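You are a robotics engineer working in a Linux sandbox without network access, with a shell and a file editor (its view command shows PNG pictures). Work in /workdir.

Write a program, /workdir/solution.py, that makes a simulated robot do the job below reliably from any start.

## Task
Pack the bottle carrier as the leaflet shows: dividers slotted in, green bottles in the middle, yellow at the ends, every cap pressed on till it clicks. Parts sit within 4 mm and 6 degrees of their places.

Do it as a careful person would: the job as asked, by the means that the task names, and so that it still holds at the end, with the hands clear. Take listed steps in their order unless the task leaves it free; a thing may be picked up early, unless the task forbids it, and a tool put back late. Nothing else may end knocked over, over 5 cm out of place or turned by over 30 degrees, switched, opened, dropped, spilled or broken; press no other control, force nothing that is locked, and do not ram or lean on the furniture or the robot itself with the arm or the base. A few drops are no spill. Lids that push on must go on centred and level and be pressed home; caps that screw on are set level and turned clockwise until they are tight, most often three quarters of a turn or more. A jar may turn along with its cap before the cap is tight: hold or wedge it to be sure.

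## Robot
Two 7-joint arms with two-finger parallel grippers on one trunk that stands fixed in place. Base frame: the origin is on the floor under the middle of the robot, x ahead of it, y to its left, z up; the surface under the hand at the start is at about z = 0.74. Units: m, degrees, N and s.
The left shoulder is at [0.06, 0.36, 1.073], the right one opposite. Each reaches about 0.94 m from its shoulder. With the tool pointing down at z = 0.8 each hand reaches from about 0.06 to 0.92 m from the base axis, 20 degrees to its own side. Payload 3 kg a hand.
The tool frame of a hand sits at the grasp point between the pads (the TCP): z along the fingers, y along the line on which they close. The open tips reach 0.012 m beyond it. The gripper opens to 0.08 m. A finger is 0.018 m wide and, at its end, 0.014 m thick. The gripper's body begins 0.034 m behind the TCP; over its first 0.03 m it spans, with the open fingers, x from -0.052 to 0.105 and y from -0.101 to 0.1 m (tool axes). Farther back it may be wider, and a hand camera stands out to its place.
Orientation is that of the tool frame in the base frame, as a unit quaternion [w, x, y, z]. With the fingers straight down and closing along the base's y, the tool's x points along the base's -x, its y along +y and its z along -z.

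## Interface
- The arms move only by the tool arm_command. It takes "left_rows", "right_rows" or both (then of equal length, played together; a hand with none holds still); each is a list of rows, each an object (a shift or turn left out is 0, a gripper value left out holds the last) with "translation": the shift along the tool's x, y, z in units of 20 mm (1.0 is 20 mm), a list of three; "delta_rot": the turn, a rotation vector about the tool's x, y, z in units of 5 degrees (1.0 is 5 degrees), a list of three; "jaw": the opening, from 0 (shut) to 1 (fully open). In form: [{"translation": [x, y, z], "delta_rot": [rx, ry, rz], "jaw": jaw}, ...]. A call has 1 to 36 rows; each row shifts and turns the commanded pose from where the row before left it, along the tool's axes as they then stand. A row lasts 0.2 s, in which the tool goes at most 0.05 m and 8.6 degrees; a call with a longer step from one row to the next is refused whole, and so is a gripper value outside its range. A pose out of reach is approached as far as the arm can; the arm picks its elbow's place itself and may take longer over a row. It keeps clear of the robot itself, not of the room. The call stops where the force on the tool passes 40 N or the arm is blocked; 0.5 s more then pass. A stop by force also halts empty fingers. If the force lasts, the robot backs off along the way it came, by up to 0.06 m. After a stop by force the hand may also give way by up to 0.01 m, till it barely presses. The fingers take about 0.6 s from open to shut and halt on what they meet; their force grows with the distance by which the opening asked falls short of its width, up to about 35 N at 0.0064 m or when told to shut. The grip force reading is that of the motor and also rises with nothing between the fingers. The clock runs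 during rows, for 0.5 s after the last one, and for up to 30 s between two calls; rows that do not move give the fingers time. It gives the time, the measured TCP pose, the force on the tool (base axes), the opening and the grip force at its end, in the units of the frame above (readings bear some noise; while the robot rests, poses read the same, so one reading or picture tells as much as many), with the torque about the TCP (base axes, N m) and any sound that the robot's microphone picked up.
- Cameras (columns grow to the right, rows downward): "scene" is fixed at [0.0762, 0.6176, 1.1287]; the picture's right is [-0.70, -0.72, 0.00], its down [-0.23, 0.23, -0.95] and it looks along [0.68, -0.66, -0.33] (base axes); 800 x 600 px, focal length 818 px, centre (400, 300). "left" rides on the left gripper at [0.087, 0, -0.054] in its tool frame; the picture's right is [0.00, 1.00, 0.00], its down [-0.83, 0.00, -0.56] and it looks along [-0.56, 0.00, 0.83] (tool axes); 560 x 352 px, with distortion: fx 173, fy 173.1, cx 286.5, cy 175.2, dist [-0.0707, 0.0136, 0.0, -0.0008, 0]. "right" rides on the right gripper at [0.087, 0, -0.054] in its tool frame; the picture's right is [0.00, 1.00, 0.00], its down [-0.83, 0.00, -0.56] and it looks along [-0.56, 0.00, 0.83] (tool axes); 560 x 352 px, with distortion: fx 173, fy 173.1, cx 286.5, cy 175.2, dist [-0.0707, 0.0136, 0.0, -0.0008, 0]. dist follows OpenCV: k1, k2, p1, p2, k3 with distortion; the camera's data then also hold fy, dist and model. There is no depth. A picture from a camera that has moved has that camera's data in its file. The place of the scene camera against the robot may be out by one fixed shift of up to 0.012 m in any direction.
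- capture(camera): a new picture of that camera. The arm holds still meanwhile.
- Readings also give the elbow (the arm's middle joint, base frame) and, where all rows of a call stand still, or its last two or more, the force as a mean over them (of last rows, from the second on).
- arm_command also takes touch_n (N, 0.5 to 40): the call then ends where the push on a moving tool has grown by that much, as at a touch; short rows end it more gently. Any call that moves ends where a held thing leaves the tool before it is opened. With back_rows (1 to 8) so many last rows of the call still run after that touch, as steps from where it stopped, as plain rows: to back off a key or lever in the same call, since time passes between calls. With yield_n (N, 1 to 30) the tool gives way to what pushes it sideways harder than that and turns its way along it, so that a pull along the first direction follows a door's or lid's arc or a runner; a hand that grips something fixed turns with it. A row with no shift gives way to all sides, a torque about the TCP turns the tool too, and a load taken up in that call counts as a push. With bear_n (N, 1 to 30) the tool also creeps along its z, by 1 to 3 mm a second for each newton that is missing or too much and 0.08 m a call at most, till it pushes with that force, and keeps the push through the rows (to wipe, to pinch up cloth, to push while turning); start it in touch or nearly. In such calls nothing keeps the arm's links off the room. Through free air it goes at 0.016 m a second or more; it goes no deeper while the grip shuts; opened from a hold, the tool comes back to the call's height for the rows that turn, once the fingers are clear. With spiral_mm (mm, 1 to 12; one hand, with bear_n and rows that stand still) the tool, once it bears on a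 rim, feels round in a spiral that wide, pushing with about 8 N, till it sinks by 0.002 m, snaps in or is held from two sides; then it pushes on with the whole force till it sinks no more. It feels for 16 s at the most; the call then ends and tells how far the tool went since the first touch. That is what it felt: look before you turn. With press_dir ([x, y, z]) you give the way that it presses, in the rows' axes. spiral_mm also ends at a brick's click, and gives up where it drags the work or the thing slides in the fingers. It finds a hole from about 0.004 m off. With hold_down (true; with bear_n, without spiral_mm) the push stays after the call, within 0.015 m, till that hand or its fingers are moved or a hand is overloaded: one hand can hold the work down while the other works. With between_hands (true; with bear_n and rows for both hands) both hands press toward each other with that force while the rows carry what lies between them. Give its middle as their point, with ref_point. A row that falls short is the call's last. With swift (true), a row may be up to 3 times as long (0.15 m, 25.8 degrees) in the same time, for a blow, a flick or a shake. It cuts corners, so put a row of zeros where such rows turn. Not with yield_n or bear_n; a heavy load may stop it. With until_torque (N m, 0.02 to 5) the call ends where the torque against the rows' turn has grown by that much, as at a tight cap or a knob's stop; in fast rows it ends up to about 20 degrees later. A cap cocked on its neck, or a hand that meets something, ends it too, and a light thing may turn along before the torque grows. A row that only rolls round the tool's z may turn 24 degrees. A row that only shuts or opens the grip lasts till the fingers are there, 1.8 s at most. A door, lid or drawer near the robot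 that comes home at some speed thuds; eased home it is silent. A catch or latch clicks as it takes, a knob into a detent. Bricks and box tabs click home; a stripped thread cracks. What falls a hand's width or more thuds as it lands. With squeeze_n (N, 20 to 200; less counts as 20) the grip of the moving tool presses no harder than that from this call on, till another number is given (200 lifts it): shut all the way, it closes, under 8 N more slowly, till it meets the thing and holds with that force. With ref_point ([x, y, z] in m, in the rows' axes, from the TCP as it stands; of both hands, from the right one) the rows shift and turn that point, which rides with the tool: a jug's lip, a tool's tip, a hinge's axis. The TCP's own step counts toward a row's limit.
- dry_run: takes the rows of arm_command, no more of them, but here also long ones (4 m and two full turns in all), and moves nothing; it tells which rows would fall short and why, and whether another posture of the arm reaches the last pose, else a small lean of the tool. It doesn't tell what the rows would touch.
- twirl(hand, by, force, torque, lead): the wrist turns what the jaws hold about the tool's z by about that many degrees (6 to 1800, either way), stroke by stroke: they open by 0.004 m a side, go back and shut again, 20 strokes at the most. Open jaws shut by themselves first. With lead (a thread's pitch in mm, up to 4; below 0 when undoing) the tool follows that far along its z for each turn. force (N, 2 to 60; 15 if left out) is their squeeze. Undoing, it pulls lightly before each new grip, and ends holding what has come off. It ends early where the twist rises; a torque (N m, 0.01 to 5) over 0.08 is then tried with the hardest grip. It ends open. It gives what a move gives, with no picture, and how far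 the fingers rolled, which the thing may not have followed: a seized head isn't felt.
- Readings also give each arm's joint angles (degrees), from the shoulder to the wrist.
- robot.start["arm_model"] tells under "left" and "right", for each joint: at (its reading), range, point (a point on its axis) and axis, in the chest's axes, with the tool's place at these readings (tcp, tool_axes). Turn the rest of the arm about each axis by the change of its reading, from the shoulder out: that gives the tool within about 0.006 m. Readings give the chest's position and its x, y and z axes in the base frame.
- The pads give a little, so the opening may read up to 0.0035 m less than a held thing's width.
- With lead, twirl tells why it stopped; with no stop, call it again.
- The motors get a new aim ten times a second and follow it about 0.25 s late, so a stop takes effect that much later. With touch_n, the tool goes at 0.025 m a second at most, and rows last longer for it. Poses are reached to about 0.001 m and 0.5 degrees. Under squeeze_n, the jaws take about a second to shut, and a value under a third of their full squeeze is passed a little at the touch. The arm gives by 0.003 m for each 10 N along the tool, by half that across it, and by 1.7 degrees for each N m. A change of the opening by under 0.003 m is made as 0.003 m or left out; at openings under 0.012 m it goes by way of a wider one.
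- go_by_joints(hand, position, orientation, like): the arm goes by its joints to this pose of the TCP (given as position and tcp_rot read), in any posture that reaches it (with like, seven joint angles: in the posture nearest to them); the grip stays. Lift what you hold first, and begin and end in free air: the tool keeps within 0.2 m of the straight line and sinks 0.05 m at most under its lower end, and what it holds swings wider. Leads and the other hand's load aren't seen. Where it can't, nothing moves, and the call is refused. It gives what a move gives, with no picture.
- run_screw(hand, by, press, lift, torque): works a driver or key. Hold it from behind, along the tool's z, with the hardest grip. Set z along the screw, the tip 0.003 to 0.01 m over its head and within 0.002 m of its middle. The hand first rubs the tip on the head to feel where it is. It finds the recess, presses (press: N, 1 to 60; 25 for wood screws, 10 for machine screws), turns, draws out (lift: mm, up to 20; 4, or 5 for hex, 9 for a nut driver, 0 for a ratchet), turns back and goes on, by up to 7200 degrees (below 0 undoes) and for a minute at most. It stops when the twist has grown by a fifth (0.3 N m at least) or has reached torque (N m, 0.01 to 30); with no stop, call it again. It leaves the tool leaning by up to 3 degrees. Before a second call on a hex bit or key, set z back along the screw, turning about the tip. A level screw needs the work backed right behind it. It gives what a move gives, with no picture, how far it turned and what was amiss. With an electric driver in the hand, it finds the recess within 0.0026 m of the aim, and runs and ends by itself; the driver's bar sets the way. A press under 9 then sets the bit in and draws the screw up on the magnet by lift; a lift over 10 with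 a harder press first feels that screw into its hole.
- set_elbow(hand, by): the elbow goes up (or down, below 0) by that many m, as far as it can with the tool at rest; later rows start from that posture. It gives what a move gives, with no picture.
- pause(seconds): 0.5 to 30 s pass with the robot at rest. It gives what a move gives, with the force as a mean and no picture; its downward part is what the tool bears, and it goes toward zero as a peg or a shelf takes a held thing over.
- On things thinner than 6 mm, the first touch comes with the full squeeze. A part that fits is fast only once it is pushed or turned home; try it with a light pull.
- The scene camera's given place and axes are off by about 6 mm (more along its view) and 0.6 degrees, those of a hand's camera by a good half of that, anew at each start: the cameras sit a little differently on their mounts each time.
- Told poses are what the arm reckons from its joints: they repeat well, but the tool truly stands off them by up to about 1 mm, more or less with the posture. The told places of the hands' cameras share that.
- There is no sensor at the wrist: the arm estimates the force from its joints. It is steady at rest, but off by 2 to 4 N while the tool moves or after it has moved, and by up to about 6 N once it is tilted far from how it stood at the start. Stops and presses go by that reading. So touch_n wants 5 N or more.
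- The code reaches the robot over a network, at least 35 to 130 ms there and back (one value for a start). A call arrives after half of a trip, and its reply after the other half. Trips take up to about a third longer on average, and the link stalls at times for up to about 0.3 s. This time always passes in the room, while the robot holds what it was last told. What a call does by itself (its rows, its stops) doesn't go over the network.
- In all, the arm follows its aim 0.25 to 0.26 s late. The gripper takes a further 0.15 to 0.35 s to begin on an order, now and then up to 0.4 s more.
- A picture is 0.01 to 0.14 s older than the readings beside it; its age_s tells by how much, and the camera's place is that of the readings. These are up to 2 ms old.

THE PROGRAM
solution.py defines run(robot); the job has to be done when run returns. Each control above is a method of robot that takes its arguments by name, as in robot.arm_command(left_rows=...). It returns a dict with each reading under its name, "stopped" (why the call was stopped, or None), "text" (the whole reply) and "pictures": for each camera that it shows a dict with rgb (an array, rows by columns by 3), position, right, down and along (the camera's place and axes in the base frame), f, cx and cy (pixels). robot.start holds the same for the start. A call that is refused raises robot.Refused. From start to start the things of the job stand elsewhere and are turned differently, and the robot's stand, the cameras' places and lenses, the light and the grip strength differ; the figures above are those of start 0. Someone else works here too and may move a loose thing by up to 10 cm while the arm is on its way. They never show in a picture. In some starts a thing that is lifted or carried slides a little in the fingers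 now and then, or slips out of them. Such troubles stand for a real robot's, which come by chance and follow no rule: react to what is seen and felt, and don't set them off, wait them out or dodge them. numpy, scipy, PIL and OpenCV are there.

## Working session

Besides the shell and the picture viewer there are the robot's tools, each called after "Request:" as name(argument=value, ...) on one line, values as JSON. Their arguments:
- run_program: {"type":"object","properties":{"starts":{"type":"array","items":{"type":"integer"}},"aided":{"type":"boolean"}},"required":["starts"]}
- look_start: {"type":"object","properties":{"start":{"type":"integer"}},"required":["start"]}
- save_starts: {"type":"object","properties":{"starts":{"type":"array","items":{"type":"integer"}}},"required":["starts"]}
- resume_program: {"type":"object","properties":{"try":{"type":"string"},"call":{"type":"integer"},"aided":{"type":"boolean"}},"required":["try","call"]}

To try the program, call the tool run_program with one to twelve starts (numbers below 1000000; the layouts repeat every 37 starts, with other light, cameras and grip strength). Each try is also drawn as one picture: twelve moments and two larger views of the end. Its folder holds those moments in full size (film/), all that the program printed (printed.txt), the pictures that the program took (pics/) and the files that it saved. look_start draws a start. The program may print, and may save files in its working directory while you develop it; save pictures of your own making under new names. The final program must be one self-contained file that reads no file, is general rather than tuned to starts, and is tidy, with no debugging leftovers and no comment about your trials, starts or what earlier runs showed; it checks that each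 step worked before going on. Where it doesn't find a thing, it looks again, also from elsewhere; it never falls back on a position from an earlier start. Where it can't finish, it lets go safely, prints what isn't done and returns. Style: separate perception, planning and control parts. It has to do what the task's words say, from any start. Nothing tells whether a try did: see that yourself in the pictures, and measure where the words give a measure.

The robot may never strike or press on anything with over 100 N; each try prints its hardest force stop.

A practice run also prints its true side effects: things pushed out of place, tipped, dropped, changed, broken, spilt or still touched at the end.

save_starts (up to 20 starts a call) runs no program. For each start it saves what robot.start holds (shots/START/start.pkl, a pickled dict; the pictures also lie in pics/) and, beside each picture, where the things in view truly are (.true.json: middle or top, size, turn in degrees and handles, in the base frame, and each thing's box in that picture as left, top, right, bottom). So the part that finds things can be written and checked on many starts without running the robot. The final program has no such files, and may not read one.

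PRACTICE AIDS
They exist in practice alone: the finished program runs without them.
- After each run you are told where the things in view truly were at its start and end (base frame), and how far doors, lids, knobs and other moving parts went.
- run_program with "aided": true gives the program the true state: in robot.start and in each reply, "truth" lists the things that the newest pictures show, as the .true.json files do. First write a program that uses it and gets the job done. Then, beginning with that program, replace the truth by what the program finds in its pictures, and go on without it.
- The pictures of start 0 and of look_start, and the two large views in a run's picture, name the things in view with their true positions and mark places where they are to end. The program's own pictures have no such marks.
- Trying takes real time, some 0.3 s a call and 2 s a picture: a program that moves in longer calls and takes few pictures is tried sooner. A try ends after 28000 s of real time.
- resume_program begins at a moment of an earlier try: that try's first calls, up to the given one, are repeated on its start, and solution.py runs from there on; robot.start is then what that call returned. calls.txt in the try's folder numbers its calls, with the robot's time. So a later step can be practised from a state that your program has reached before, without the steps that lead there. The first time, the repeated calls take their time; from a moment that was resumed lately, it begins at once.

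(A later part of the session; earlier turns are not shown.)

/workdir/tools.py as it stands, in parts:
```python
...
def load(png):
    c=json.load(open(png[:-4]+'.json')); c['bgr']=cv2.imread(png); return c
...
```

View /workdir/runs/046_start33/film.png

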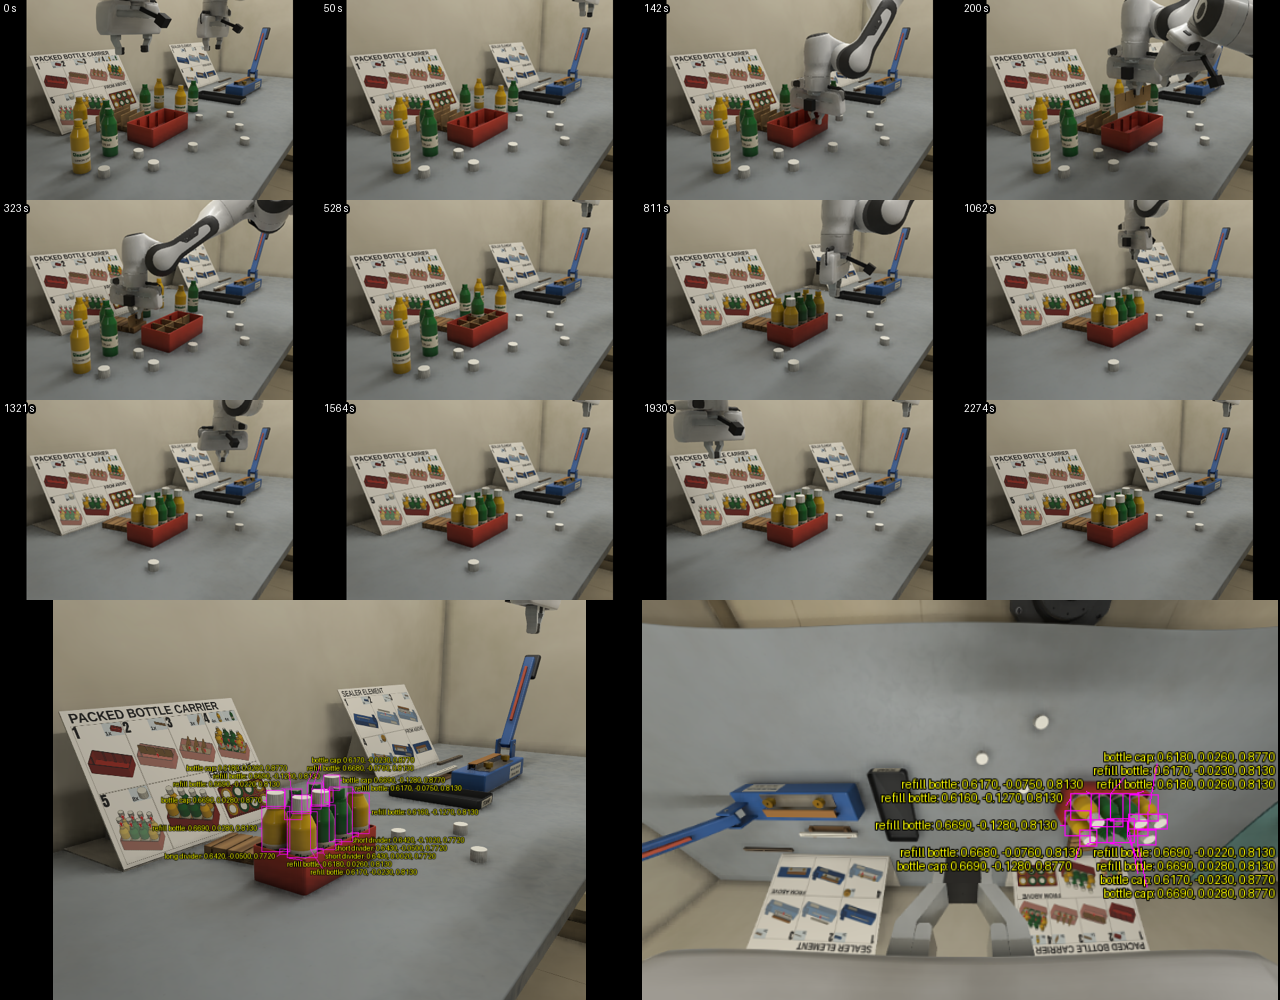

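```bash
cd /workdir && md5sum solution.py && cat src/10_basics.py src/24_scene.py
```

```text
4b7d6b2035cc0003c2896a8cc02fd010  solution.py
"""Pack the bottle carrier: dividers, green bottles, yellow bottles, caps.

The file has five parts: sizes, perception, planning, control, and the job that ties them together.
Lengths are in metres and angles in degrees; places are in the base frame unless said otherwise.
"""
from collections import Counter, namedtuple
from contextlib import suppress
from dataclasses import dataclass, field
from functools import cached_property, lru_cache, partial
from itertools import product

import cv2
import numpy as np
from scipy.spatial.transform import Rotation

# ======================================================================================
# Sizes and small geometry helpers
# ======================================================================================

TABLE = 0.74

CARRIER_HALF = np.array([0.0546, 0.1066])      # outer half width (x) and half length (y)
CARRIER_HEIGHT = 0.0614
CARRIER_WALL = 0.004
CARRIER_TAPER = 0.002                          # how far the foot stands in from the rim
CARRIER_FLOOR = 0.004
CELL_PITCH = 0.052

DIVIDER_HEIGHT = 0.056
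DIVIDER_THICKNESS = 0.003
RACK_HALF = np.array([0.068, 0.045])
RACK_FLOOR = 0.005
RACK_HEIGHT = 0.020
RACK_SLOTS = (-0.051, -0.017, 0.017, 0.051)    # nearest first; the last holds the long divider

BOTTLE_RADIUS = 0.022
BOTTLE_HEIGHT = 0.139
SHOULDER, COLLAR, NECK = 0.097, 0.116, 0.122   # heights at which these parts begin
COLLAR_RADIUS, NECK_RADIUS, FOIL_RADIUS = 0.013, 0.0101, 0.00925
LABEL_BAND = (0.026, 0.061)
CAP_RADIUS, CAP_BORE = 0.0145, 0.0108
CAP_HEIGHT = 0.022
CAP_OVERLAP = 0.017                            # how far a seated cap reaches down over the neck

BOTTLES, DIVIDERS = ("green", "yellow"), ("long", "short")
NAMES = {"green": "green bottle", "yellow": "yellow bottle", "long": "long divider", "short": "short divider",
         "cap": "cap", "carrier": "carrier", "rack": "divider rack"}
BOXES = {"carrier": (*CARRIER_HALF, CARRIER_HEIGHT), "rack": (*RACK_HALF, RACK_HEIGHT),
         "long": (DIVIDER_THICKNESS / 2, 0.102, DIVIDER_HEIGHT),
         "short": (DIVIDER_THICKNESS / 2, 0.050, DIVIDER_HEIGHT)}
PROFILES = {"cap": ((0.0, CAP_HEIGHT), (CAP_RADIUS, CAP_RADIUS)),
            **dict.fromkeys(BOTTLES, ((0.0, SHOULDER, COLLAR, NECK, NECK + 1e-4, BOTTLE_HEIGHT),
                                      (BOTTLE_RADIUS,) * 2 + (COLLAR_RADIUS,) * 2 + (NECK_RADIUS,) * 2))}

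FULL_OPENING = 0.08
FINGERTIP = 0.011                              # how far the tips reach beyond the TCP
STANDING, LYING, UPSIDE_DOWN = 0, 90, 180
UP = np.array([0.0, 0.0, 1.0])
POINTING_DOWN = np.diag([-1.0, 1.0, -1.0])


def turn(x=0.0, y=0.0, z=0.0):
    """Rotation matrix of a rotation vector given in degrees."""
    return cv2.Rodrigues(np.radians([x, y, z]))[0]


def turn_between(start, end):
    """Rotation vector in degrees, in the axes of start, that leads to end."""
    return np.degrees(Rotation.from_matrix(start.T @ end).as_rotvec())


def wrap(angle, around=0.0, period=360.0):
    return (angle - around + period / 2) % period - period / 2 + around


def unit(vectors):
    return vectors / np.maximum(np.linalg.norm(vectors, axis=-1, keepdims=True), 1e-12)


def ramp(values, zero, one):
    return np.clip((values - zero) / (one - zero), 0.0, 1.0)


@dataclass
class Pose:
    """A rigid frame: where its origin is and how its axes lie."""
    at: np.ndarray
    axes: np.ndarray = field(default_factory=lambda: np.eye(3))

    @staticmethod
    def flat(x, y, yaw=0.0, z=TABLE):
        return Pose(np.array([x, y, z], float), turn(z=yaw))

    @staticmethod
    def hand(at, yaw, lean=0.0):
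        """A tool pointing down; a positive lean raises its camera side."""
        return Pose(np.array(at, float), turn(z=yaw) @ POINTING_DOWN @ turn(y=lean))

    def __mul__(self, other):
        return Pose(self.at + self.axes @ other.at, self.axes @ other.axes)

    def inverse(self):
        back = np.linalg.inv(self.axes)        # the transpose would let rounding errors grow from fit to fit
        return Pose(-back @ self.at, back)

    def world(self, points):
        return np.asarray(points) @ self.axes.T + self.at

    def local(self, points):
        return (np.asarray(points) - self.at) @ self.axes

    def shifted(self, x=0.0, y=0.0, z=0.0):
        """The same frame, moved along the base axes."""
        return Pose(self.at + [x, y, z], self.axes)

    def at_height(self, z):
        return self.shifted(z=z - self.at[2])

    def nudged(self, change):
        """The frame moved by (x, y, z in mm, turns about x, y, z in degrees) in its own axes."""
        return self * Pose(np.asarray(change[:3]) * 1e-3, turn(*change[3:]))

    @property
    def xy(self):
        return self.at[:2]

    @property
    def yaw(self):
        """Heading of the y axis against the base's y."""
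        return np.degrees(np.arctan2(-self.axes[0, 1], self.axes[1, 1]))

    @property
    def tilt(self):
        return np.degrees(np.arccos(np.clip(self.axes[2, 2], -1, 1)))


def distance(first, second):
    return float(np.linalg.norm(first.xy - second.xy))


def rest_frame(kind, tipped):
    """The frame of a round thing that is tipped toward x by this angle, against the spot under its middle."""
    (*_, height), (radius, *_) = PROFILES[kind]
    axes = turn(y=tipped)
    return Pose(UP * (radius if tipped == LYING else height / 2) - axes @ UP * height / 2, axes)


@dataclass(eq=False)
class Thing:
    """A thing on the table. Its frame lies in the middle of its underside; a divider runs along y."""
    kind: str
    pose: Pose

    @property
    def height(self):
        return BOXES[self.kind][2] if self.kind in BOXES else PROFILES[self.kind][0][-1]

    @property
    def middle(self):
        return self.pose.world(UP * self.height / 2)

    @property
    def half_width(self):
        return np.hypot(*BOXES[self.kind][:2]) if self.kind in BOXES else PROFILES[self.kind][1][0]

    @property
    def radius(self):
        """Of the smallest ball round the middle that holds the thing."""
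        return np.hypot(self.half_width, self.height / 2)

    @property
    def tipped(self):
        """STANDING, LYING or UPSIDE_DOWN."""
        return 90 * round(self.pose.tilt / 90)

    @property
    def footing(self):
        """The level frame on which the thing rests, under its middle."""
        return self.pose * rest_frame(self.kind, self.tipped).inverse() if self.tipped else self.pose

    def gap(self, points):
        """Distance of points from the thing; below zero inside it."""
        x, y, z = np.moveaxis(self.pose.local(points), -1, 0)
        beyond = [np.maximum(-z, z - self.height)]
        if self.kind in BOXES:
            beyond += [np.abs(x) - BOXES[self.kind][0], np.abs(y) - BOXES[self.kind][1]]
        else:
            beyond += [np.hypot(x, y) - np.interp(z, *PROFILES[self.kind])]
        return np.linalg.norm(np.maximum(beyond, 0), axis=0) + np.minimum(np.max(beyond, axis=0), 0)

    def moved_to(self, pose):
        return Thing(self.kind, pose)


class Setback(Exception):
    """A step did not work; the job looks again and decides anew."""


# ---- What is known of the scene ----------------------------------------------------------

ON_TABLE = (10, 10, 0, 0, 0, 0)        # spreads for refine: sliding, and sliding with turning
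ON_TABLE_TURNED = (10, 10, 0, 0, 0, 5)
ON_ITS_SIDE = (0, 10, 10, 10, 0, 0)
LEAST_SUPPORT = {"cap": {STANDING: 0.75, UPSIDE_DOWN: 0.75, LYING: 0.7},
                 **dict.fromkeys(BOTTLES, {STANDING: 0.45, LYING: 0.66})}
SURE_SUPPORT = {"cap": 0.93, **dict.fromkeys(BOTTLES, 0.45)}
LEAST_HELD_SUPPORT = {"cap": 0.72, **dict.fromkeys((*BOTTLES, *DIVIDERS), 0.5)}


@dataclass(eq=False)
class Seat:
    kind: str
    place: Pose        # in the carrier's frame
    filled: bool = False
    clicked: bool = False

    @property
    def done(self):
        return self.filled and (self.clicked or self.kind != "cap")


def leaflet_seats():
    """The places of all parts, in the order of the leaflet."""
    cells = [(x * CELL_PITCH, y * CELL_PITCH) for y in (0.5, -0.5, 1.5, -1.5) for x in (0.5, -0.5)]
    return [Seat("long", Pose.flat(0, 0, 0, CARRIER_FLOOR)),
            *(Seat("short", Pose.flat(0, y * CELL_PITCH, 90, CARRIER_FLOOR)) for y in (0, 1, -1)),
            *(Seat("green" if abs(y) < CELL_PITCH else "yellow", Pose.flat(x, y, 0, CARRIER_FLOOR)) for x, y in cells),
            *(Seat("cap", Pose.flat(x, y, 0, CARRIER_FLOOR + BOTTLE_HEIGHT - CAP_OVERLAP)) for x, y in cells)]


class Scene:
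    def __init__(self):
        self.carrier = Thing("carrier", Pose.flat(0, 0))
        self.rack = Thing("rack", Pose.flat(0, 0))
        self.slots = [Thing(kind, self.rack.pose * Pose.flat(x, 0, 0, RACK_FLOOR))
                      for kind, x in zip(("short", "short", "short", "long"), RACK_SLOTS)]
        self.loose = []
        self.seats = leaflet_seats()
        self.homes = {}        # where the carrier and the rack stood at first
        self.failed_picks = []

    @property
    def racked(self):
        """The dividers that are not in the carrier yet; they leave the rack from its far end."""
        return self.slots[:len(self.open_seats(*DIVIDERS))]

    def seated(self, seat):
        return Thing(seat.kind, self.carrier.pose * seat.place)

    @property
    def packed(self):
        return [self.seated(seat) for seat in self.seats if seat.filled]

    @property
    def bare_bottles(self):
        """The packed bottles that have no cap yet."""
        caps = [seat.place for seat in self.open_seats("cap")]
        return [self.seated(seat) for seat in self.seats if seat.filled and seat.kind in BOTTLES
                and any(distance(seat.place, cap) < 0.01 for cap in caps)]

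    def open_seats(self, *kinds):
        return [seat for seat in self.seats if not seat.filled and seat.kind in (kinds or NAMES)]

    def things(self, *without):
        everything = [self.carrier, self.rack, *self.racked, *self.loose, *self.packed]
        return [thing for thing in everything if thing not in without]

    def move_rack(self, pose):
        change = pose * self.rack.pose.inverse()
        for thing in (self.rack, *self.racked):
            thing.pose = change * thing.pose

    def remove(self, thing):
        self.loose = [other for other in self.loose if other is not thing]


def best_views(views, thing, others, count=4):
    """The nearest views that have the thing's top in sight."""
    top = np.array([2 * thing.middle - thing.footing.at])

    def drawback(view):
        covered = view.read(view.open_area, view.project(top))[0] < 0.5 or view.hidden(top, others)[0]
        return np.linalg.norm(view.eye.at - top) + covered
    return sorted(views, key=drawback)[:count]


def carrier_in(scene, views, in_front=(), spread=(5, 5, 0, 0, 0, 2)):
    """The carrier's pose as these views show it, or None if it is not about where it is thought to be."""
    others = [*(thing for thing in (*scene.loose, *scene.packed) if thing.kind not in DIVIDERS), *in_front]
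    pose, fit = refine([scene.carrier], views, spread, (7, 4, 2.5), others)
    return pose if fit.support > 0.6 and fit.count >= 12 and (fit.weakest > 0.3 or len(views) > 1) else None


def track_carrier(scene, views, in_front=(), **options):
    pose = carrier_in(scene, views, in_front, **options)
    scene.carrier.pose = pose or scene.carrier.pose
    return pose is not None


def find_carrier(scene, views, in_front=()):
    """Keep the carrier's pose if the views bear it out, or else search for it."""
    for searching in (False, True):
        if searching:
            scene.carrier.pose = search_carrier(views)[0]
        if track_carrier(scene, best_views(views, scene.carrier, []), in_front, spread=ON_TABLE_TURNED):
            return True
    return False


def find_rack(scene, views):
    pose, score = search_rack(views, scene.racked, scene.carrier)
    if score < 0.2:
        return False
    scene.move_rack(pose)
    if scene.racked:
        lead = scene.racked[0]
        pose, _ = refine(scene.racked, best_views(views, lead, []), ON_TABLE_TURNED, (5, 3, 2),
                         [scene.carrier, *scene.loose, *scene.packed])
        scene.move_rack(pose * lead.pose.inverse() * scene.rack.pose)
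    return True


def sightings(views, kind, tipped, others, count):
    """Things that the search suggests and whose outline is really in the pictures, each with its fit."""
    spots = [spot for spot in search_parts(views, kind, tipped)
             if all(other.gap(spot.at + 0.01 * UP) > 0 for other in others)]
    for spot, yaw in product(spots[:count], range(0, 360, 30 if (kind, tipped) == ("cap", LYING) else 360)):
        thing = Thing(kind, spot * Pose.flat(0, 0, yaw, 0) * rest_frame(kind, tipped))
        thing.pose, fit = refine([thing], best_views(views, thing, others),
                                 ON_ITS_SIDE if tipped == LYING else ON_TABLE, (10, 6, 4, 3), others)
        if fit.support >= LEAST_SUPPORT[kind][tipped] and fit.count >= 14:
            yield thing, fit


def clarity(sighting):
    """Hits less misses."""
    _, fit = sighting
    return fit.count * (2 - 1 / max(fit.support, 0.01))


def distinct(seen, others):
    """The sightings, the clearest first, without those that overlap a clearer one."""
    kept = []
    for thing, fit in sorted(seen, key=clarity, reverse=True):
        if all(other.gap(thing.middle) > 0.008 for other in (*dict(kept), *others)):
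            kept.append((thing, fit))
    return kept


def find_parts(views, kind, others, wanted):
    """The loose bottles or caps of a kind. Lying ones are looked for only if too few are seen clearly."""
    upright = {STANDING: wanted + 12, UPSIDE_DOWN: wanted + 24} if kind == "cap" else {STANDING: wanted + 8}
    seen = distinct([pair for tipped, count in upright.items()
                     for pair in sightings(views, kind, tipped, others, count)], others)
    sure = [thing for thing, fit in seen if fit.support >= SURE_SUPPORT[kind]]
    if len(sure) < wanted:
        seen = distinct([*seen, *sightings(views, kind, LYING, [*others, *sure], 8)], others)
    return [thing for thing, _ in seen[:wanted]]


def seen_in_seat(scene, seat, views):
    """Whether the top of a bottle or a cap shows at its place in the carrier."""
    thing = scene.seated(seat)
    _, fit = refine([thing], best_views(views, thing, []), (2, 2, 0, 0, 0, 0), (4, 3, 2),
                    outline=cap_outline if seat.kind == "cap" else foil_outline)
    return fit.support > 0.5 and fit.count >= 14


def read_scene(scene, views):
    """Find everything anew; gives the kinds of the things that should be about but were not found."""
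    scene.loose = []
    missing = [] if find_carrier(scene, views) else ["carrier"]
    for kind in (*BOTTLES, "cap"):
        seats, others = scene.open_seats(kind), [scene.carrier, *scene.packed, *scene.loose]
        if not seats:
            continue
        found = find_parts(views, kind, others, len(seats))
        if len(found) < len(seats) and scene.open_seats()[0].kind == kind:
            for seat in seats:
                seat.filled = seen_in_seat(scene, seat, views)
        scene.loose += found
        missing += [kind] * (len(scene.open_seats(kind)) - len(found))
    return missing + ([] if find_rack(scene, views) else ["rack"])


def locate(scene, thing, views):
    """Correct the pose of a thing from close views; False if it is not about where it was.

    A divider may have slid along its slot. Its top hardly shows against the rack, so its ends have to bear it out.
    """
    others, board = scene.things(thing, scene.rack, *scene.racked), thing.kind in DIVIDERS
    spread = ON_TABLE_TURNED if board else ON_ITS_SIDE if thing.tipped == LYING else ON_TABLE
    for slide in (0, -12, 12, -24, 24) if board else (0,):
        guess = thing.moved_to(thing.pose.nudged((0, slide, 0, 0, 0, 0)))
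        pose, fit = refine([guess], views, spread, (9, 5, 3), others)
        if board:
            _, fit = refine([thing.moved_to(pose)], views[:1], (0.5, 0.5, 0, 0, 0, 0), (3,), others, box_ends)
        if fit.support > 0.55 and fit.count >= 5:
            thing.pose = pose
            return True
    return False


def find_open_end(cap, view):
    """Turn a lying cap round if a view of one end shows that it lies the other way."""
    ways = [cap.moved_to(cap.footing * Pose.flat(0, 0, yaw, 0) * rest_frame("cap", LYING)) for yaw in (0, 180)]
    pose, fit = max((refine([way], [view], ON_ITS_SIDE, (6, 4, 3)) for way in ways), key=clarity)
    if fit.support > 0.55:
        cap.pose = pose


def locate_neck(view, bottle, in_front):
    """Where the mouth of a packed bottle is, or None if its foil is not seen."""
    pose, fit = refine([bottle], [view], (4, 4, 0, 0, 0, 0), (8, 4, 2), in_front, foil_outline)
    return pose.world(UP * BOTTLE_HEIGHT) if fit.count >= 8 else None


def measure_held(view, thing, tool, doubted, others=()):
    """The pose of a held thing, or None if it is not seen.

    The jaws leave it free only to slide along the pads and to turn about the line on which they close.
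    Unless its pose is doubted, it counts as having slipped only where that explains the picture clearly better.
    """
    grip, board = thing.pose.local(tool.at), thing.kind in DIVIDERS
    along, about = np.eye(3)[[1, 0] if board else [0, 1]]

    def attempt(slide, sink, angle, play=(8, 8, 10), reaches=(7, 4, 3)):
        axes = turn(*(angle * about))
        start = thing.pose * Pose(grip - axes @ grip + 1e-3 * (slide * along - sink * UP), axes)
        spread = (*(play[0] * along + 0.5 * about + play[1] * UP), *(play[2] * about))
        return refine([thing.moved_to(start)], [view], spread, reaches, others, HELD_OUTLINES[thing.kind])

    pose, fit = attempt(0, 0, 0, (2, 0.7, 0.3), (4, 3))
    if fit.support < 0.9 or doubted:
        starts = [(0, 0, 0)] if fit.support > 0.6 else product((0, -12, 12, -24, 24) if board else (0, -6, 6),
                                                               (0, 7), (0, -10, 10))
        slipped, better = max((attempt(*start) for start in starts), key=lambda result: result[1].count)
        if better.count > (1.05 if doubted else 1.2) * fit.count and better.support > LEAST_HELD_SUPPORT[thing.kind]:
            return slipped
    return pose if fit.support > 0.55 else None


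def measure_from_aside(scene, view, held, tool, doubted):
    """The pose of a held divider from the other hand's view, set against the carrier so that arm errors cancel."""
    carrier = carrier_in(scene, [view], [held])
    if carrier is None:
        return None
    error = carrier * scene.carrier.pose.inverse()
    pose = measure_held(view, held.moved_to(error * held.pose), error * tool, doubted, scene.loose)
    return pose and error.inverse() * pose
```

```bash
cd /workdir && cat src/20_views.py src/21_outlines.py src/22_search.py
```

```text
# ======================================================================================
# Perception
# ======================================================================================

MOUNT = Pose(np.array([0.08665, 0.0, -0.0533]), turn(y=-34.19) @ turn(z=90.0))
MOUNT_SPREAD = (3.0, 3.0, 3.0, 0.6, 0.6, 0.6)
PAD_HALF_WIDTH, PAD_FRONT, PAD_BACK = 0.0084, 0.0101, -0.0052
PAD_THICKNESS_SIDE, PAD_THICKNESS_BACK = 0.0094, 0.0081

# Mixes of balanced red, green and blue in which a thing is brighter than what surrounds it.
CHANNELS = {"red": (1.0, -1.3, 0.3), "yellow": (0.0, 1.0, -1.0), "green": (-1.0, 1.0, 0.0),
            "brown": (0.0, 1.3, -1.5), "white": (0.0, 0.0, 1.0), "tinted": (0.0, 0.0, -1.0),
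            "dark": (-0.33, -0.33, -0.33)}

Curve = namedtuple("Curve", "view channel points pixels normals usable")
Fit = namedtuple("Fit", "values support count weakest")    # weakest: the support of the worst curve


def table_part(image):
    """Pixels of the part of a picture that mostly shows the table top."""
    return image[:210:3, ::3].reshape(-1, 3)


class Camera:
    """What is learnt about a hand's camera: its true seat on its mount, and its colour cast."""

    def __init__(self, picture):
        self.mount = MOUNT
        table = np.median(table_part(picture["rgb"]), axis=0)
        self.cast = (table / table.mean()).astype(np.float32)


class View:
    """One picture, with the tool's place and opening when it was taken."""

    def __init__(self, camera, picture, position, opening):
        self.camera, self.picture, self.opening = camera, picture, opening
        u, _, vt = np.linalg.svd(np.column_stack([picture[k] for k in ("right", "down", "along")]))
        self.tool = Pose(np.array(position, float), u @ vt @ MOUNT.axes.T)
        colour = picture["rgb"].astype(np.float32) / camera.cast
        table = table_part(colour)
        grey = table[np.ptp(table, axis=1) < 0.12 * table.max(axis=1)]
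        self.colour = colour / np.float32(np.median(grey if len(grey) > 100 else table))
        self._channels = {}

    @property
    def eye(self):
        return self.tool * self.camera.mount

    def project(self, points):
        """Pixels of points of any leading shape; those behind or far beside the lens go off the picture."""
        local = self.eye.local(points)
        depth = np.maximum(local[..., 2], 1e-4)
        x, y = np.clip(local[..., 0] / depth, -3, 3), np.clip(local[..., 1] / depth, -3, 3)
        k1, k2, p1, p2, k3 = self.picture["dist"]
        r2 = x * x + y * y
        gain = 1 + r2 * (k1 + r2 * (k2 + r2 * k3))
        column = self.picture["f"] * (x * gain + 2 * p1 * x * y + p2 * (r2 + 2 * x * x))
        row = self.picture["fy"] * (y * gain + p1 * (r2 + 2 * y * y) + 2 * p2 * x * y)
        return np.stack([column + self.picture["cx"] - 0.5, row + self.picture["cy"] - 0.5], axis=-1)

    def channel(self, name):
        """One of the mixes or, for "red hue" and the like, a mask, which does not fade in the shade."""
        if name.endswith(" hue"):
            return self.masks[name.removesuffix(" hue")]
        if name not in self._channels:
            self._channels[name] = self.colour @ np.float32(CHANNELS[name])
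        return self._channels[name]

    @cached_property
    def masks(self):
        """For each colour, how surely each pixel has it (0 to 1)."""
        colour = cv2.GaussianBlur(self.colour, (0, 0), 0.6)
        top = np.maximum(colour.max(axis=2), 0.2)
        warm, gold = (colour[..., 0] - colour[..., 1]) / top, (colour[..., 1] - colour[..., 2]) / top
        return {"red": ramp(warm, 0.22, 0.36) * ramp(gold - 0.2 * warm, 0.13, 0.06),
                "yellow": ramp(gold, 0.34, 0.44) * ramp(warm, -0.05, 0.08),
                "green": ramp(gold, 0.12, 0.24) * ramp(warm, -0.10, -0.22),
                "brown": (ramp(gold, 0.12, 0.19) * ramp(gold, 0.44, 0.36)
                          * ramp(warm, 0.08, 0.15) * ramp(warm, 0.45, 0.36)),
                "plain": ramp(np.hypot(warm, gold), 0.24, 0.14)}

    @cached_property
    def open_area(self):
        """1 where the picture shows the room, 0 on the gripper and at the border."""
        area = np.zeros(self.colour.shape[:2], np.float32)
        area[3:-3, 3:-3] = 1
        inner = self.opening / 2
        sections = [(0.0105, 0.009, 0.0, 0.0145), (-0.006, 0.009, 0.0, 0.0155),
                    (-0.025, 0.011, 0.009, 0.027), (-0.036, 0.011, 0.009, 0.027)]
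        blocks = [[(sx * x, side * (inner + y), z) for z, x, *ys in pair for y in ys for sx in (-1, 1)]
                  for pair in zip(sections, sections[1:]) for side in (-1, 1)]
        for block in blocks:
            pixels = self.project(self.tool.world(block)).round().astype(np.int32)
            cv2.fillConvexPoly(area, cv2.convexHull(pixels), 0)
        area[int(self.project(self.tool.world([0.018, 0.0, -0.034]))[1]):] = 0
        return cv2.erode(area, np.ones((3, 3)))

    @staticmethod
    def read(image, pixels):
        """Image values at pixels of any leading shape; 0 off the picture."""
        flat = pixels.reshape(-1, 2).astype(np.float32)
        rows = np.pad(flat, ((0, -len(flat) % 256), (0, 0))).reshape(-1, 256, 2)
        return cv2.remap(image, rows, None, cv2.INTER_LINEAR).ravel()[:len(flat)].reshape(pixels.shape[:-1])

    def from_above(self, height, *images):
        """The images redrawn on the search grid, for the plane at this height over the table."""
        pixels = self.project(GRID + (TABLE + height) * UP).astype(np.float32)
        return [cv2.remap(image, pixels, None, cv2.INTER_LINEAR) for image in images]

    def hidden(self, points, things):
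        """Which of the points lie behind one of the things."""
        eye = self.eye.at
        rays = points[:, None] + np.arange(0.003, 0.3, 0.006)[:, None] * unit(eye - points)[:, None]
        before_eye = ((eye - rays) * (eye - points)[:, None]).sum(axis=-1) > 0
        blocked = np.zeros(len(points), bool)
        for thing in things:
            near = before_eye & (np.linalg.norm(rays - thing.middle, axis=-1) < thing.radius + 0.002)
            if near.any():
                blocked[np.nonzero(near)[0][thing.gap(rays[near]) < 0.001]] = True
        return blocked

    def curve(self, channel, points, along, outward, usable=True, on_gripper=False):
        """Picture of an edge, across which the channel drops outward; with no channel, any step will do."""
        pixels, ahead, outside = self.project(np.stack([points, points + 2e-4 * along, points + 2e-4 * outward]))
        normals = unit(ahead - pixels)[:, ::-1] * [1, -1]
        normals *= np.where(((outside - pixels) * normals).sum(axis=1) < 0, -1, 1)[:, None]
        in_sight = np.ones(len(pixels), bool) if on_gripper else self.read(self.open_area, pixels) > 0.99
        return Curve(self, channel, points, pixels, normals, in_sight & usable)


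def find_edges(curve, reach, least_step=0.07):
    """Search along the normals for the drop of the channel; gives the pixels and which were found."""
    steps = np.arange(-reach - 1.5, reach + 1.51, 0.5)
    sideways = curve.normals[:, ::-1] * [1, -1]
    line = curve.pixels[:, None] + steps[:, None] * curve.normals[:, None]
    image = curve.view.channel(curve.channel or "white")
    profile = np.mean([View.read(image, line + k * sideways[:, None]) for k in (-0.8, 0, 0.8)], axis=0)
    drop, places = profile[:, :-4] - profile[:, 4:], steps[2:-2]
    if curve.channel is None:
        drop = np.abs(drop)
    inner = drop[:, 1:-1]
    peaks = (inner >= drop[:, :-2]) & (inner >= drop[:, 2:])
    best = np.argmax(inner * peaks * np.exp(-0.5 * (places[1:-1] / reach) ** 2), axis=1)
    rows = np.arange(len(best))
    before, peak, after = drop[rows, best], drop[rows, best + 1], drop[rows, best + 2]
    fine = np.clip(0.25 * (before - after) / np.minimum(before - 2 * peak + after, -1e-6), -0.5, 0.5)
    found = curve.usable & peaks[rows, best] & (peak > least_step)
    return curve.pixels + (places[best + 1] + fine)[:, None] * curve.normals, found


def fit_outline(model, spread, reaches, others=()):
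    """Find the values, about zero within spread, at which the model's curves lie on picture edges."""
    prior = np.asarray(spread, float) ** -2
    values = np.zeros(len(prior))
    for reach in reaches:
        curves = [curve._replace(usable=curve.usable & ~curve.view.hidden(curve.points, others))
                  for curve in model(values)]
        edges, found = map(np.concatenate, zip(*[find_edges(curve, reach) for curve in curves]))
        normals = np.concatenate([curve.normals for curve in curves])

        def misfit(guess):
            pixels = np.concatenate([curve.pixels for curve in model(guess)])
            return ((pixels - edges) * normals).sum(axis=1)[found]

        error = misfit(values)
        slopes = np.column_stack([(misfit(values + step) - error) / 0.02 for step in 0.02 * np.eye(len(values))])
        for scale in (0.6 * reach, 0.3 * reach, 0.2 * reach, 0.15 * reach):
            weights = 2.0 / (1 + (error / scale) ** 2)
            change = -np.linalg.solve(slopes.T @ (slopes * weights[:, None]) + np.diag(prior),
                                      slopes.T @ (weights * error) + prior * values)
            values, error = values + change, error + slopes @ change
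    close = found.copy()
    close[found] = np.abs(error) < 0.4 * reaches[-1]
    usable = np.array([curve.usable.sum() for curve in curves])
    hits = np.array([part.sum() for part in np.split(close, np.cumsum([len(curve.pixels) for curve in curves])[:-1])])
    weakest = (hits / np.maximum(usable, 1))[usable >= 5].min(initial=1.0)
    return Fit(values, hits.sum() / max(usable.sum(), 1), hits.sum(), weakest)


# ---- Outlines of the things --------------------------------------------------------------

def straight_edge(view, channel, frame, start, end, outward, count, **options):
    points = frame.world(np.linspace(start, end, count))
    along = frame.axes @ unit(np.subtract(end, start))
    return view.curve(channel, points, along, frame.axes @ outward, **options)


def pad_outline(view):
    curves = []
    for side in (-1, 1):
        x, near, far, flank, back = (PAD_HALF_WIDTH, *(side * (view.opening / 2 + depth) for depth in
                                                       (0.0025, 0.0065, PAD_THICKNESS_SIDE, PAD_THICKNESS_BACK)))
        edges = [((x, near, PAD_FRONT), (x, far, PAD_FRONT), (0, 0, 1)),
                 ((-x, near, PAD_BACK), (-x, far, PAD_BACK), (-1, 0, 0)),
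                 ((x, flank, PAD_FRONT - 0.002), (x, flank, PAD_BACK + 0.002), (0, side, 0)),
                 ((x - 0.003, back, PAD_BACK), (0.002 - x, back, PAD_BACK), (0, side, 0))]
        curves += [straight_edge(view, "dark", view.tool, *edge, 4, on_gripper=True) for edge in edges]
    return curves


def carrier_outline(view, carrier, with_foot=True):
    """The outer edge of the rim where it borders on the background; on the sides that face the eye, the foot."""
    pose = carrier.pose
    eye = pose.local(view.eye.at)
    curves = []
    for axis, side in product((0, 1), (-1, 1)):
        outward, along = side * np.eye(3)[axis], np.eye(3)[1 - axis]
        sight = unit(np.array([CARRIER_HALF[axis] - side * eye[axis], eye[2] - CARRIER_HEIGHT]))
        rim = (outward * (CARRIER_HALF[axis] - 0.001 * (1 - sight[1]))
               + UP * (CARRIER_HEIGHT - 0.001 * (1 - abs(sight[0]))))
        foot = outward * (CARRIER_HALF[axis] - CARRIER_TAPER)
        reach = along * (CARRIER_HALF[1 - axis] - 0.009)
        curves += [straight_edge(view, "red", pose, rim - reach, rim + reach, outward, 24 - 10 * axis,
                                 usable=sight[0] > -0.01),
                   straight_edge(view, "red hue", pose, foot - reach, foot + reach, outward, 12 - 5 * axis,
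                                 usable=with_foot and sight[0] < -0.15)]
    return curves


def facing_sides(view, thing):
    """For each upright side of a box, given as (axis, sign): whether it faces the eye."""
    eye = thing.pose.local(view.eye.at)
    return {(axis, side): side * eye[axis] > BOXES[thing.kind][axis] for axis, side in product((0, 1), (-1, 1))}


def box_ends(view, thing, low=0.45):
    """The upright edges that bound a box against what lies behind it, from this share of its height up."""
    (*half, height), facing = BOXES[thing.kind], facing_sides(view, thing)
    return [straight_edge(view, "brown", thing.pose, *([x * half[0], y * half[1], z * height] for z in (0.94, low)),
                          unit(np.array([x, y, 0.0])), round(11 * (1 - low)), usable=facing[0, x] != facing[1, y])
            for x, y in product((-1, 1), repeat=2)]


def box_sides(view, thing, at_foot):
    """The long edges that bound a box against what lies behind it: at its far top, or at its near foot."""
    *half, height = BOXES[thing.kind]
    curves = []
    for (axis, side), faces in facing_sides(view, thing).items():
        outward, reach = side * np.eye(3)[axis], np.eye(3)[1 - axis] * (half[1 - axis] - 0.004)
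        middle = outward * half[axis] + UP * height * (not at_foot)
        if half[1 - axis] > 0.01:
            curves.append(straight_edge(view, "brown", thing.pose, middle - reach, middle + reach,
                                        -UP if at_foot else outward, 14, usable=faces == at_foot))
    return curves


def box_outline(view, thing):
    return box_ends(view, thing) + box_sides(view, thing, at_foot=False)


def held_divider_outline(view, divider):
    curves = box_ends(view, divider, 0.06) + box_sides(view, divider, at_foot=True)
    return curves + [curve._replace(channel="brown hue") for curve in curves]


def round_edge(view, channel, pose, heights, radii, angles, upright, outward=None, **options):
    """Points on a round thing, at angles counted from the side of the eye, on a flank or on a rim."""
    eye = pose.local(view.eye.at)
    heights, radii, angles = np.broadcast_arrays(heights, radii, np.radians(angles) + np.arctan2(eye[1], eye[0]))
    radial = np.stack([np.cos(angles), np.sin(angles), 0 * angles], axis=-1)
    points = radial * radii[:, None] + UP * heights[:, None]
    along = unit(np.gradient(points, axis=0)) if upright else np.cross(UP, radial)
    outward = radial if outward is None else outward
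    return view.curve(channel, pose.world(points), along @ pose.axes.T, outward @ pose.axes.T, **options)


def flanks(view, channel, thing, low, high, count, usable=True, **options):
    """The two sides of a round thing between two heights."""
    heights = np.linspace(low, high, count)
    radii = np.interp(heights, *PROFILES[thing.kind])
    eye = thing.pose.local(view.eye.at)
    cosine = (radii[0] + (radii[-1] - radii[0]) / (high - low) * (eye[2] - low)) / max(np.hypot(*eye[:2]), 1e-6)
    angle = np.degrees(np.arccos(np.clip(cosine, -1, 1)))
    return [round_edge(view, channel, thing.pose, heights, radii, side * angle, True,
                       usable=usable and abs(cosine) < 0.9, **options) for side in (-1, 1)]


def foil_outline(view, bottle, **options):
    return [round_edge(view, "white", bottle.pose, BOTTLE_HEIGHT, FOIL_RADIUS, np.linspace(-120, 120, 17), False,
                       **options)]


def bottle_outline(view, bottle, **options):
    sides = [*flanks(view, bottle.kind, bottle, LABEL_BAND[1] + 0.008, SHOULDER - 0.003, 5, **options),
             *flanks(view, bottle.kind, bottle, SHOULDER + 0.003, COLLAR - 0.004, 4, **options)]
    if not bottle.tipped:
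        return foil_outline(view, bottle, **options) + sides
    label = [round_edge(view, bottle.kind, bottle.pose, height, BOTTLE_RADIUS, np.linspace(-45, 45, 7), False, way * UP)
             for height, way in zip(LABEL_BAND, (1, -1))]
    return sides + label + flanks(view, bottle.kind, bottle, 0.004, LABEL_BAND[0] - 0.004, 4)


def held_bottle_outline(view, bottle):
    arc = np.linspace(-50, 50, 9)
    return [*bottle_outline(view, bottle, on_gripper=True),
            round_edge(view, bottle.kind, bottle.pose, 0.001, BOTTLE_RADIUS, arc, False),
            round_edge(view, "tinted", bottle.pose, LABEL_BAND[1], BOTTLE_RADIUS + 0.0004, arc, False)]


def cap_outline(view, cap):
    """The bright face that is on top, and the bore where the open end is in sight."""
    rim, circle = partial(round_edge, view, pose=cap.pose, upright=False), np.arange(0, 360, 20)
    if not cap.tipped:
        return [rim("white", heights=CAP_HEIGHT, radii=CAP_RADIUS - 0.0004, angles=circle)]
    eye = cap.pose.local(view.eye.at)
    bore = rim("dark", heights=0.0, radii=CAP_BORE, angles=circle, usable=unit(eye)[2] < -0.4)
    if cap.tipped == UPSIDE_DOWN:
        return [bore, rim("white", heights=0.0, radii=CAP_RADIUS, angles=circle)]
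    upper_side = np.linspace(-45, 45, 7) + wrap(180 - np.degrees(np.arctan2(eye[1], eye[0]))) / 2
    ends = [rim("white", heights=height, radii=CAP_RADIUS, angles=upper_side, outward=way * UP)
            for height, way in ((0.0, -1), (CAP_HEIGHT, 1))]
    return [bore, *ends, *flanks(view, "white", cap, 0.003, CAP_HEIGHT - 0.003, 4)]


def held_cap_outline(view, cap):
    rim = partial(round_edge, view, None, cap.pose, upright=False, on_gripper=True)
    return [rim(0.0, CAP_RADIUS, np.linspace(-55, 55, 13)),
            rim(CAP_HEIGHT, CAP_RADIUS - 0.0001, np.linspace(-60, 60, 11)),
            rim(CAP_HEIGHT - 0.0005, CAP_RADIUS - 0.0005, np.linspace(105, 255, 13)),
            *flanks(view, "white", cap, 0.008, CAP_HEIGHT - 0.003, 5, on_gripper=True)]


OUTLINES = {"carrier": carrier_outline, "cap": cap_outline, **dict.fromkeys(BOTTLES, bottle_outline),
            **dict.fromkeys(("rack", *DIVIDERS), box_outline)}
HELD_OUTLINES = {"cap": held_cap_outline, **dict.fromkeys(BOTTLES, held_bottle_outline),
                 **dict.fromkeys(DIVIDERS, held_divider_outline)}


def refine(things, views, spread, reaches=(6, 3, 2), others=(), outline=None):
    """Fit things that move as one. The spread tells how far the first may be off: x, y, z in mm and three turns."""
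    free, lead = np.nonzero(spread)[0], things[0].pose
    riders = [lead.inverse() * thing.pose for thing in things]

    def placed(values):
        pose = lead.nudged(np.bincount(free, values, 6))
        return [thing.moved_to(pose * rider) for thing, rider in zip(things, riders)]

    def model(values):
        return [curve for thing in placed(values) for view in views
                for curve in (outline or OUTLINES[thing.kind])(view, thing)]

    fit = fit_outline(model, np.asarray(spread)[free], reaches, others)
    return placed(fit.values)[0].pose, fit


def calibrate_hand_camera(camera, views, carrier):
    """Find how the camera truly sits on its hand, from the pads and the carrier's rim in several views."""
    def placed(values):
        camera.mount = MOUNT.nudged(values[:6])
        return carrier.moved_to(carrier.pose.nudged([*values[6:9], 0, 0, values[9]]))

    def model(values):
        moved = placed(values)
        return [curve for view in views for curve in carrier_outline(view, moved, with_foot=False) + pad_outline(view)]

    fit = fit_outline(model, (*MOUNT_SPREAD, 30, 30, 1, 10), (14, 10, 6, 3, 2))
    return placed(fit.values).pose.at_height(TABLE), fit


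# ---- Searching the table top -------------------------------------------------------------

GRID_STEP = 0.003
GRID = np.stack(np.meshgrid(np.arange(0.24, 0.95, GRID_STEP), np.arange(-0.58, 0.58, GRID_STEP), 0.0,
                            indexing="ij"), axis=-1)[:, :, 0].astype(np.float32)


def colour_map(views, colour, height):
    """For each spot at this height over the table: how surely it lies inside a thing of this colour."""
    shown = seen = 0.0
    for view in views:
        own, plain, sight = view.from_above(height, view.masks[colour], view.masks["plain"], view.open_area)
        shown, seen = shown + sight * own, seen + sight * np.maximum(own, plain)
    return (shown / (seen + 0.3)) ** 2


def stencil(inside, yaw=0.0, reach=0.14):
    """Filter kernel that averages over the spots, given in a turned frame, for which inside(x, y) holds."""
    steps = np.arange(-round(reach / GRID_STEP), round(reach / GRID_STEP) + 1) * GRID_STEP
    spots = np.stack(np.meshgrid(steps, steps, indexing="ij"), axis=-1) @ turn(z=yaw)[:2, :2]
    kernel = inside(spots[..., 0], spots[..., 1]).astype(np.float32)
    return kernel / kernel.sum()


def band(half, inner, outer, x0=0.0):
    """The strip round a rectangle, from inner to outer beyond its edge."""
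    def inside(x, y):
        beyond = np.maximum(np.abs(x - x0) - half[0], np.abs(y) - half[1])
        return (beyond > inner) & (beyond <= outer)
    return inside


def ring(inner, outer):
    return stencil(lambda x, y: (np.hypot(x, y) >= inner) & (np.hypot(x, y) < outer), reach=0.033)


def sweep(image, kernel):
    return cv2.filter2D(image, -1, kernel, borderType=cv2.BORDER_CONSTANT)


def peaks(score_at, yaws=(0,), least=0.1, apart=0.025):
    """The poses with the highest scores, best first, each with its score."""
    turned = np.array([score_at(yaw) for yaw in yaws])
    scores = turned.max(axis=0)
    while scores.max() > least:
        row, column = np.unravel_index(scores.argmax(), scores.shape)
        yield Pose.flat(*GRID[row, column, :2], yaws[turned[:, row, column].argmax()]), float(scores.max())
        scores[np.linalg.norm(GRID - GRID[row, column], axis=-1) < apart] = 0


def best_pose(score_at, yaws):
    return next(peaks(score_at, yaws, -np.inf))


def search_carrier(views):
    red = colour_map(views, "red", CARRIER_HEIGHT - 0.002) + colour_map(views, "red", 0.01)
    return best_pose(lambda yaw: sweep(red / 2, stencil(band(CARRIER_HALF, -0.012, 0.0), yaw)
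                                       - stencil(band(CARRIER_HALF, 0.0, 0.012), yaw)), range(-90, 90, 4))


def search_rack(views, dividers, carrier):
    """Gives the pose of the rack; dividers tells what should stand in its slots."""
    body, top = (colour_map(views, "brown", height) * (carrier.gap(GRID + TABLE * UP) > 0)
                 for height in (RACK_HEIGHT - 0.004, DIVIDER_HEIGHT - 0.004))
    boards = [(BOXES[divider.kind], x) for divider, x in zip(dividers, RACK_SLOTS)]

    def score_at(yaw):
        score = sweep(body, stencil(band(RACK_HALF, -0.012, 0.0), yaw) - stencil(band(RACK_HALF, 0.0, 0.012), yaw))
        for box, x in boards:
            score += sweep(top, stencil(band(box, -1, 0.001, x), yaw) - stencil(band(box, 0.008, 0.016, x), yaw)) / 2
        return score
    return best_pose(score_at, range(-60, 61, 4))


def search_standing_bottles(views, colour):
    base, body, neck = (colour_map(views, colour, height) for height in (0.012, 0.08, 0.128))
    disc, around = ring(0.0, BOTTLE_RADIUS - 0.004), ring(BOTTLE_RADIUS + 0.003, BOTTLE_RADIUS + 0.009)
    parts = (sweep(base, disc - 0.5 * around), sweep(body, disc - 0.5 * around),
             sweep(neck, ring(0.0, 0.009) - 0.5 * ring(0.014, 0.022)))
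    return peaks(lambda _: np.cbrt(np.prod(np.maximum(parts, 0), axis=0)), apart=2 * BOTTLE_RADIUS - 0.006)


def search_lying_bottles(views, colour):
    body, bottle = colour_map(views, colour, BOTTLE_RADIUS), Thing(colour, rest_frame(colour, LYING))

    def gap(x, y):
        return bottle.gap(np.stack([x, y, 0 * x + BOTTLE_RADIUS], axis=-1))

    def coloured(x, y):
        return (gap(x, y) < -0.003) & (np.digitize(x + BOTTLE_HEIGHT / 2, LABEL_BAND) != 1)

    return peaks(lambda yaw: sweep(body, stencil(coloured, yaw, 0.09)
                                   - stencil(lambda x, y: (gap(x, y) < 0.012) & ~coloured(x, y), yaw, 0.09)),
                 range(0, 360, 10), apart=0.04)


def search_caps(views, tipped):
    """Spots where the top of a cap would be plain, and brighter than what lies round it."""
    height, bright = {STANDING: (CAP_HEIGHT, 0.009), UPSIDE_DOWN: (CAP_HEIGHT, 0.0125), LYING: (0.026, 0.006)}[tipped]
    headings = [np.array([np.cos(angle), np.sin(angle)]) for angle in np.arange(10) * np.pi / 5]
    inner, outer = ([stencil(lambda x, y: np.hypot(x - radius * dx, y - radius * dy) < 0.0035, reach=0.024)
                     for dx, dy in headings] for radius in (bright, 0.019))
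    total = seen = 0.0
    for view in views:
        light, plain, sight = view.from_above(height, view.channel("white"), view.masks["plain"], view.open_area)
        drops = np.sort([1 - sweep(light, out) / (sweep(light, within) + 0.05) for within, out in zip(inner, outer)], 0)
        weight = sweep(plain * sight, ring(0.0, CAP_RADIUS)) ** 4
        total, seen = total + weight * ramp(drops[1:4].mean(axis=0), 0.08, 0.25), seen + weight
    return peaks(lambda _: total / (seen + 0.5))


def search_parts(views, kind, tipped):
    """Footings at which a bottle or a cap may be, the likeliest first."""
    if kind == "cap":
        return [pose for pose, _ in search_caps(views, tipped)]
    return [pose for pose, _ in (search_lying_bottles if tipped else search_standing_bottles)(views, kind)]
```

```bash
cd /workdir && python3 - <<'E'
import json,glob,numpy as np,cv2
np.set_printoptions(precision=3,suppress=True,linewidth=200)
calls=[l.split() for l in open('runs/046_start33/calls.txt')]
caps=[c for c in calls if c[3]=='capture']
fs=sorted(f for f in glob.glob('runs/046_start33/pics/*.json') if '/000_' not in f)
print(len(caps),len(fs))
sel=[]
for c,f in zip(caps,fs):
    if 400<float(c[1])<560 or 780<float(c[1])<1100:
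        j=json.load(open(f)); print(c[0],c[1],f.split('/')[-1],np.array(j['position']))
ims=[cv2.imread(f.replace('.json','.png')) for f in fs[-16:]]
pick=[ims[i] for i in (0,3,4,5,7,12,13,15)]
cv2.imwrite('tmp/s33.png',np.vstack([np.hstack(pick[i:i+2]) for i in range(0,8,2)]))
E
ls *.py; cat build.sh
```

```text
344 344
198 410.8 1051_left.json [0.613 0.401 1.083]
200 412.6 1053_left.json [0.333 0.33  1.102]
202 414.7 1056_right.json [ 0.594 -0.032  1.073]
204 417.1 1058_right.json [ 0.654 -0.202  1.083]
207 422.2 105_right.json [ 0.693 -0.049  0.979]
209 424.0 1060_right.json [ 0.613 -0.401  1.083]
211 426.1 1062_right.json [ 0.333 -0.331  1.103]
213 428.5 1068_left.json [0.431 0.101 1.053]
216 451.8 1070_left.json [0.719 0.228 1.033]
218 455.0 1072_left.json [0.73  0.402 1.034]
220 456.9 1074_left.json [0.493 0.305 1.033]
222 460.6 1077_right.json [ 0.434 -0.101  1.054]
225 465.3 1079_right.json [ 0.721 -0.229  1.033]
227 468.5 107_right.json [ 0.789 -0.124  0.979]
229 470.3 1081_right.json [ 0.731 -0.403  1.033]
231 473.9 1083_right.json [ 0.494 -0.305  1.033]
233 499.1 115_right.json [ 0.583 -0.139  0.955]
239 510.7 118_left.json [0.311 0.03  0.968]
251 538.9 128_right.json [ 0.659 -0.053  0.978]
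257 549.8 130_right.json [ 0.754 -0.111  0.978]
381 796.0 236_left.json [0.612 0.4   1.083]
383 801.5 238_left.json [0.332 0.331 1.104]
389 812.6 241_right.json [ 0.594 -0.031  1.073]
401 834.0 243_right.json [ 0.654 -0.202  1.083]
403 839.5 245_right.json [ 0.614 -0.401  1.083]
409 850.6 248_right.json [ 0.333 -0.331  1.103]
423 870.9 252_left.json [0.432 0.101 1.054]
425 872.8 254_left.json [0.719 0.228 1.033]
427 875.0 256_left.json [0.729 0.403 1.033]
429 877.5 258_left.json [0.493 0.304 1.032]
432 882.5 261_right.json [ 0.434 -0.101  1.053]
434 884.3 263_right.json [ 0.721 -0.227  1.034]
436 886.5 265_right.json [ 0.731 -0.403  1.033]
438 888.9 267_right.json [ 0.494 -0.305  1.033]
441 910.8 270_right.json [ 0.627 -0.424  0.978]
443 914.0 276_right.json [ 0.625 -0.152  1.096]
445 915.8 289_left.json [0.62  0.235 0.978]
447 919.4 295_left.json [0.667 0.062 1.095]
450 924.2 304_left.json [0.697 0.173 0.979]
452 927.5 310_left.json [0.554 0.037 1.095]
454 929.5 320_right.json [ 0.718 -0.203  0.967]
456 933.1 326_right.json [ 0.55  -0.143  1.083]
458 956.4 335_right.json [ 0.634 -0.317  0.978]
460 961.9 341_right.json [ 0.626 -0.204  1.094]
466 973.2 351_left.json [0.609 0.345 0.979]
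479 995.1 357_left.json [0.666 0.116 1.096]
481 997.0 366_right.json [ 0.749 -0.322  0.966]
483 999.2 373_right.json [ 0.55  -0.195  1.082]
485 1001.6 375_right.json [ 0.636 -0.052  1.132]
488 1007.3 377_right.json [ 0.596 -0.192  1.134]
490 1009.1 387_left.json [0.904 0.12  1.008]
492 1011.3 394_left.json [0.658 0.074 1.121]
494 1014.4 402_left.json [0.542 0.332 0.979]
497 1035.8 404_left.json [0.542 0.332 0.858]
499 1039.1 411_left.json [0.556 0.089 0.979]
501 1040.9 426_right.json [ 0.399 -0.027  0.979]
503 1044.7 428_right.json [ 0.398 -0.028  0.857]
509 1056.8 435_right.json [ 0.608 -0.191  0.977]
511 1060.0 447_left.json [0.586 0.212 0.978]
513 1061.8 449_left.json [0.586 0.212 0.857]
515 1065.6 455_left.json [0.608 0.089 0.978]
518 1089.4 470_left.json [0.592 0.03  1.074]
520 1091.4 472_left.json [0.652 0.201 1.083]
522 1093.5 474_left.json [0.612 0.401 1.084]
524 1095.9 476_left.json [0.332 0.33  1.105]
a1.py
a2.py
a3.py
a4.py
a5.py
a6.py
a7.py
base0.py
base1.py
c2.py
c3.py
c4.py
calib_dev.py
ck.py
dev_tail.py
dv.py
e1.py
e10.py
e11.py
e12.py
e13.py
e2.py
e3.py
e4.py
e5.py
e6.py
e7.py
e8.py
e9.py
ed.py
sheet.py
solution.py
t1.py
t10.py
t11.py
t12.py
t13.py
t14.py
t15.py
t16.py
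t17.py
t18.py
t19.py
t2.py
t20.py
t21.py
t22.py
t23.py
t24.py
t25.py
t26.py
t26b.py
t3.py
t30.py
t31.py
t32.py
t33.py
t34.py
t35.py
t36.py
t37.py
t38.py
t39.py
t4.py
t40.py
t41.py
t42.py
t43.py
t44.py
t5.py
t6.py
t7.py
t8.py
t9.py
tools.py
#!/bin/sh
cd /workdir; cat src/*.py "$@" > solution.py
```

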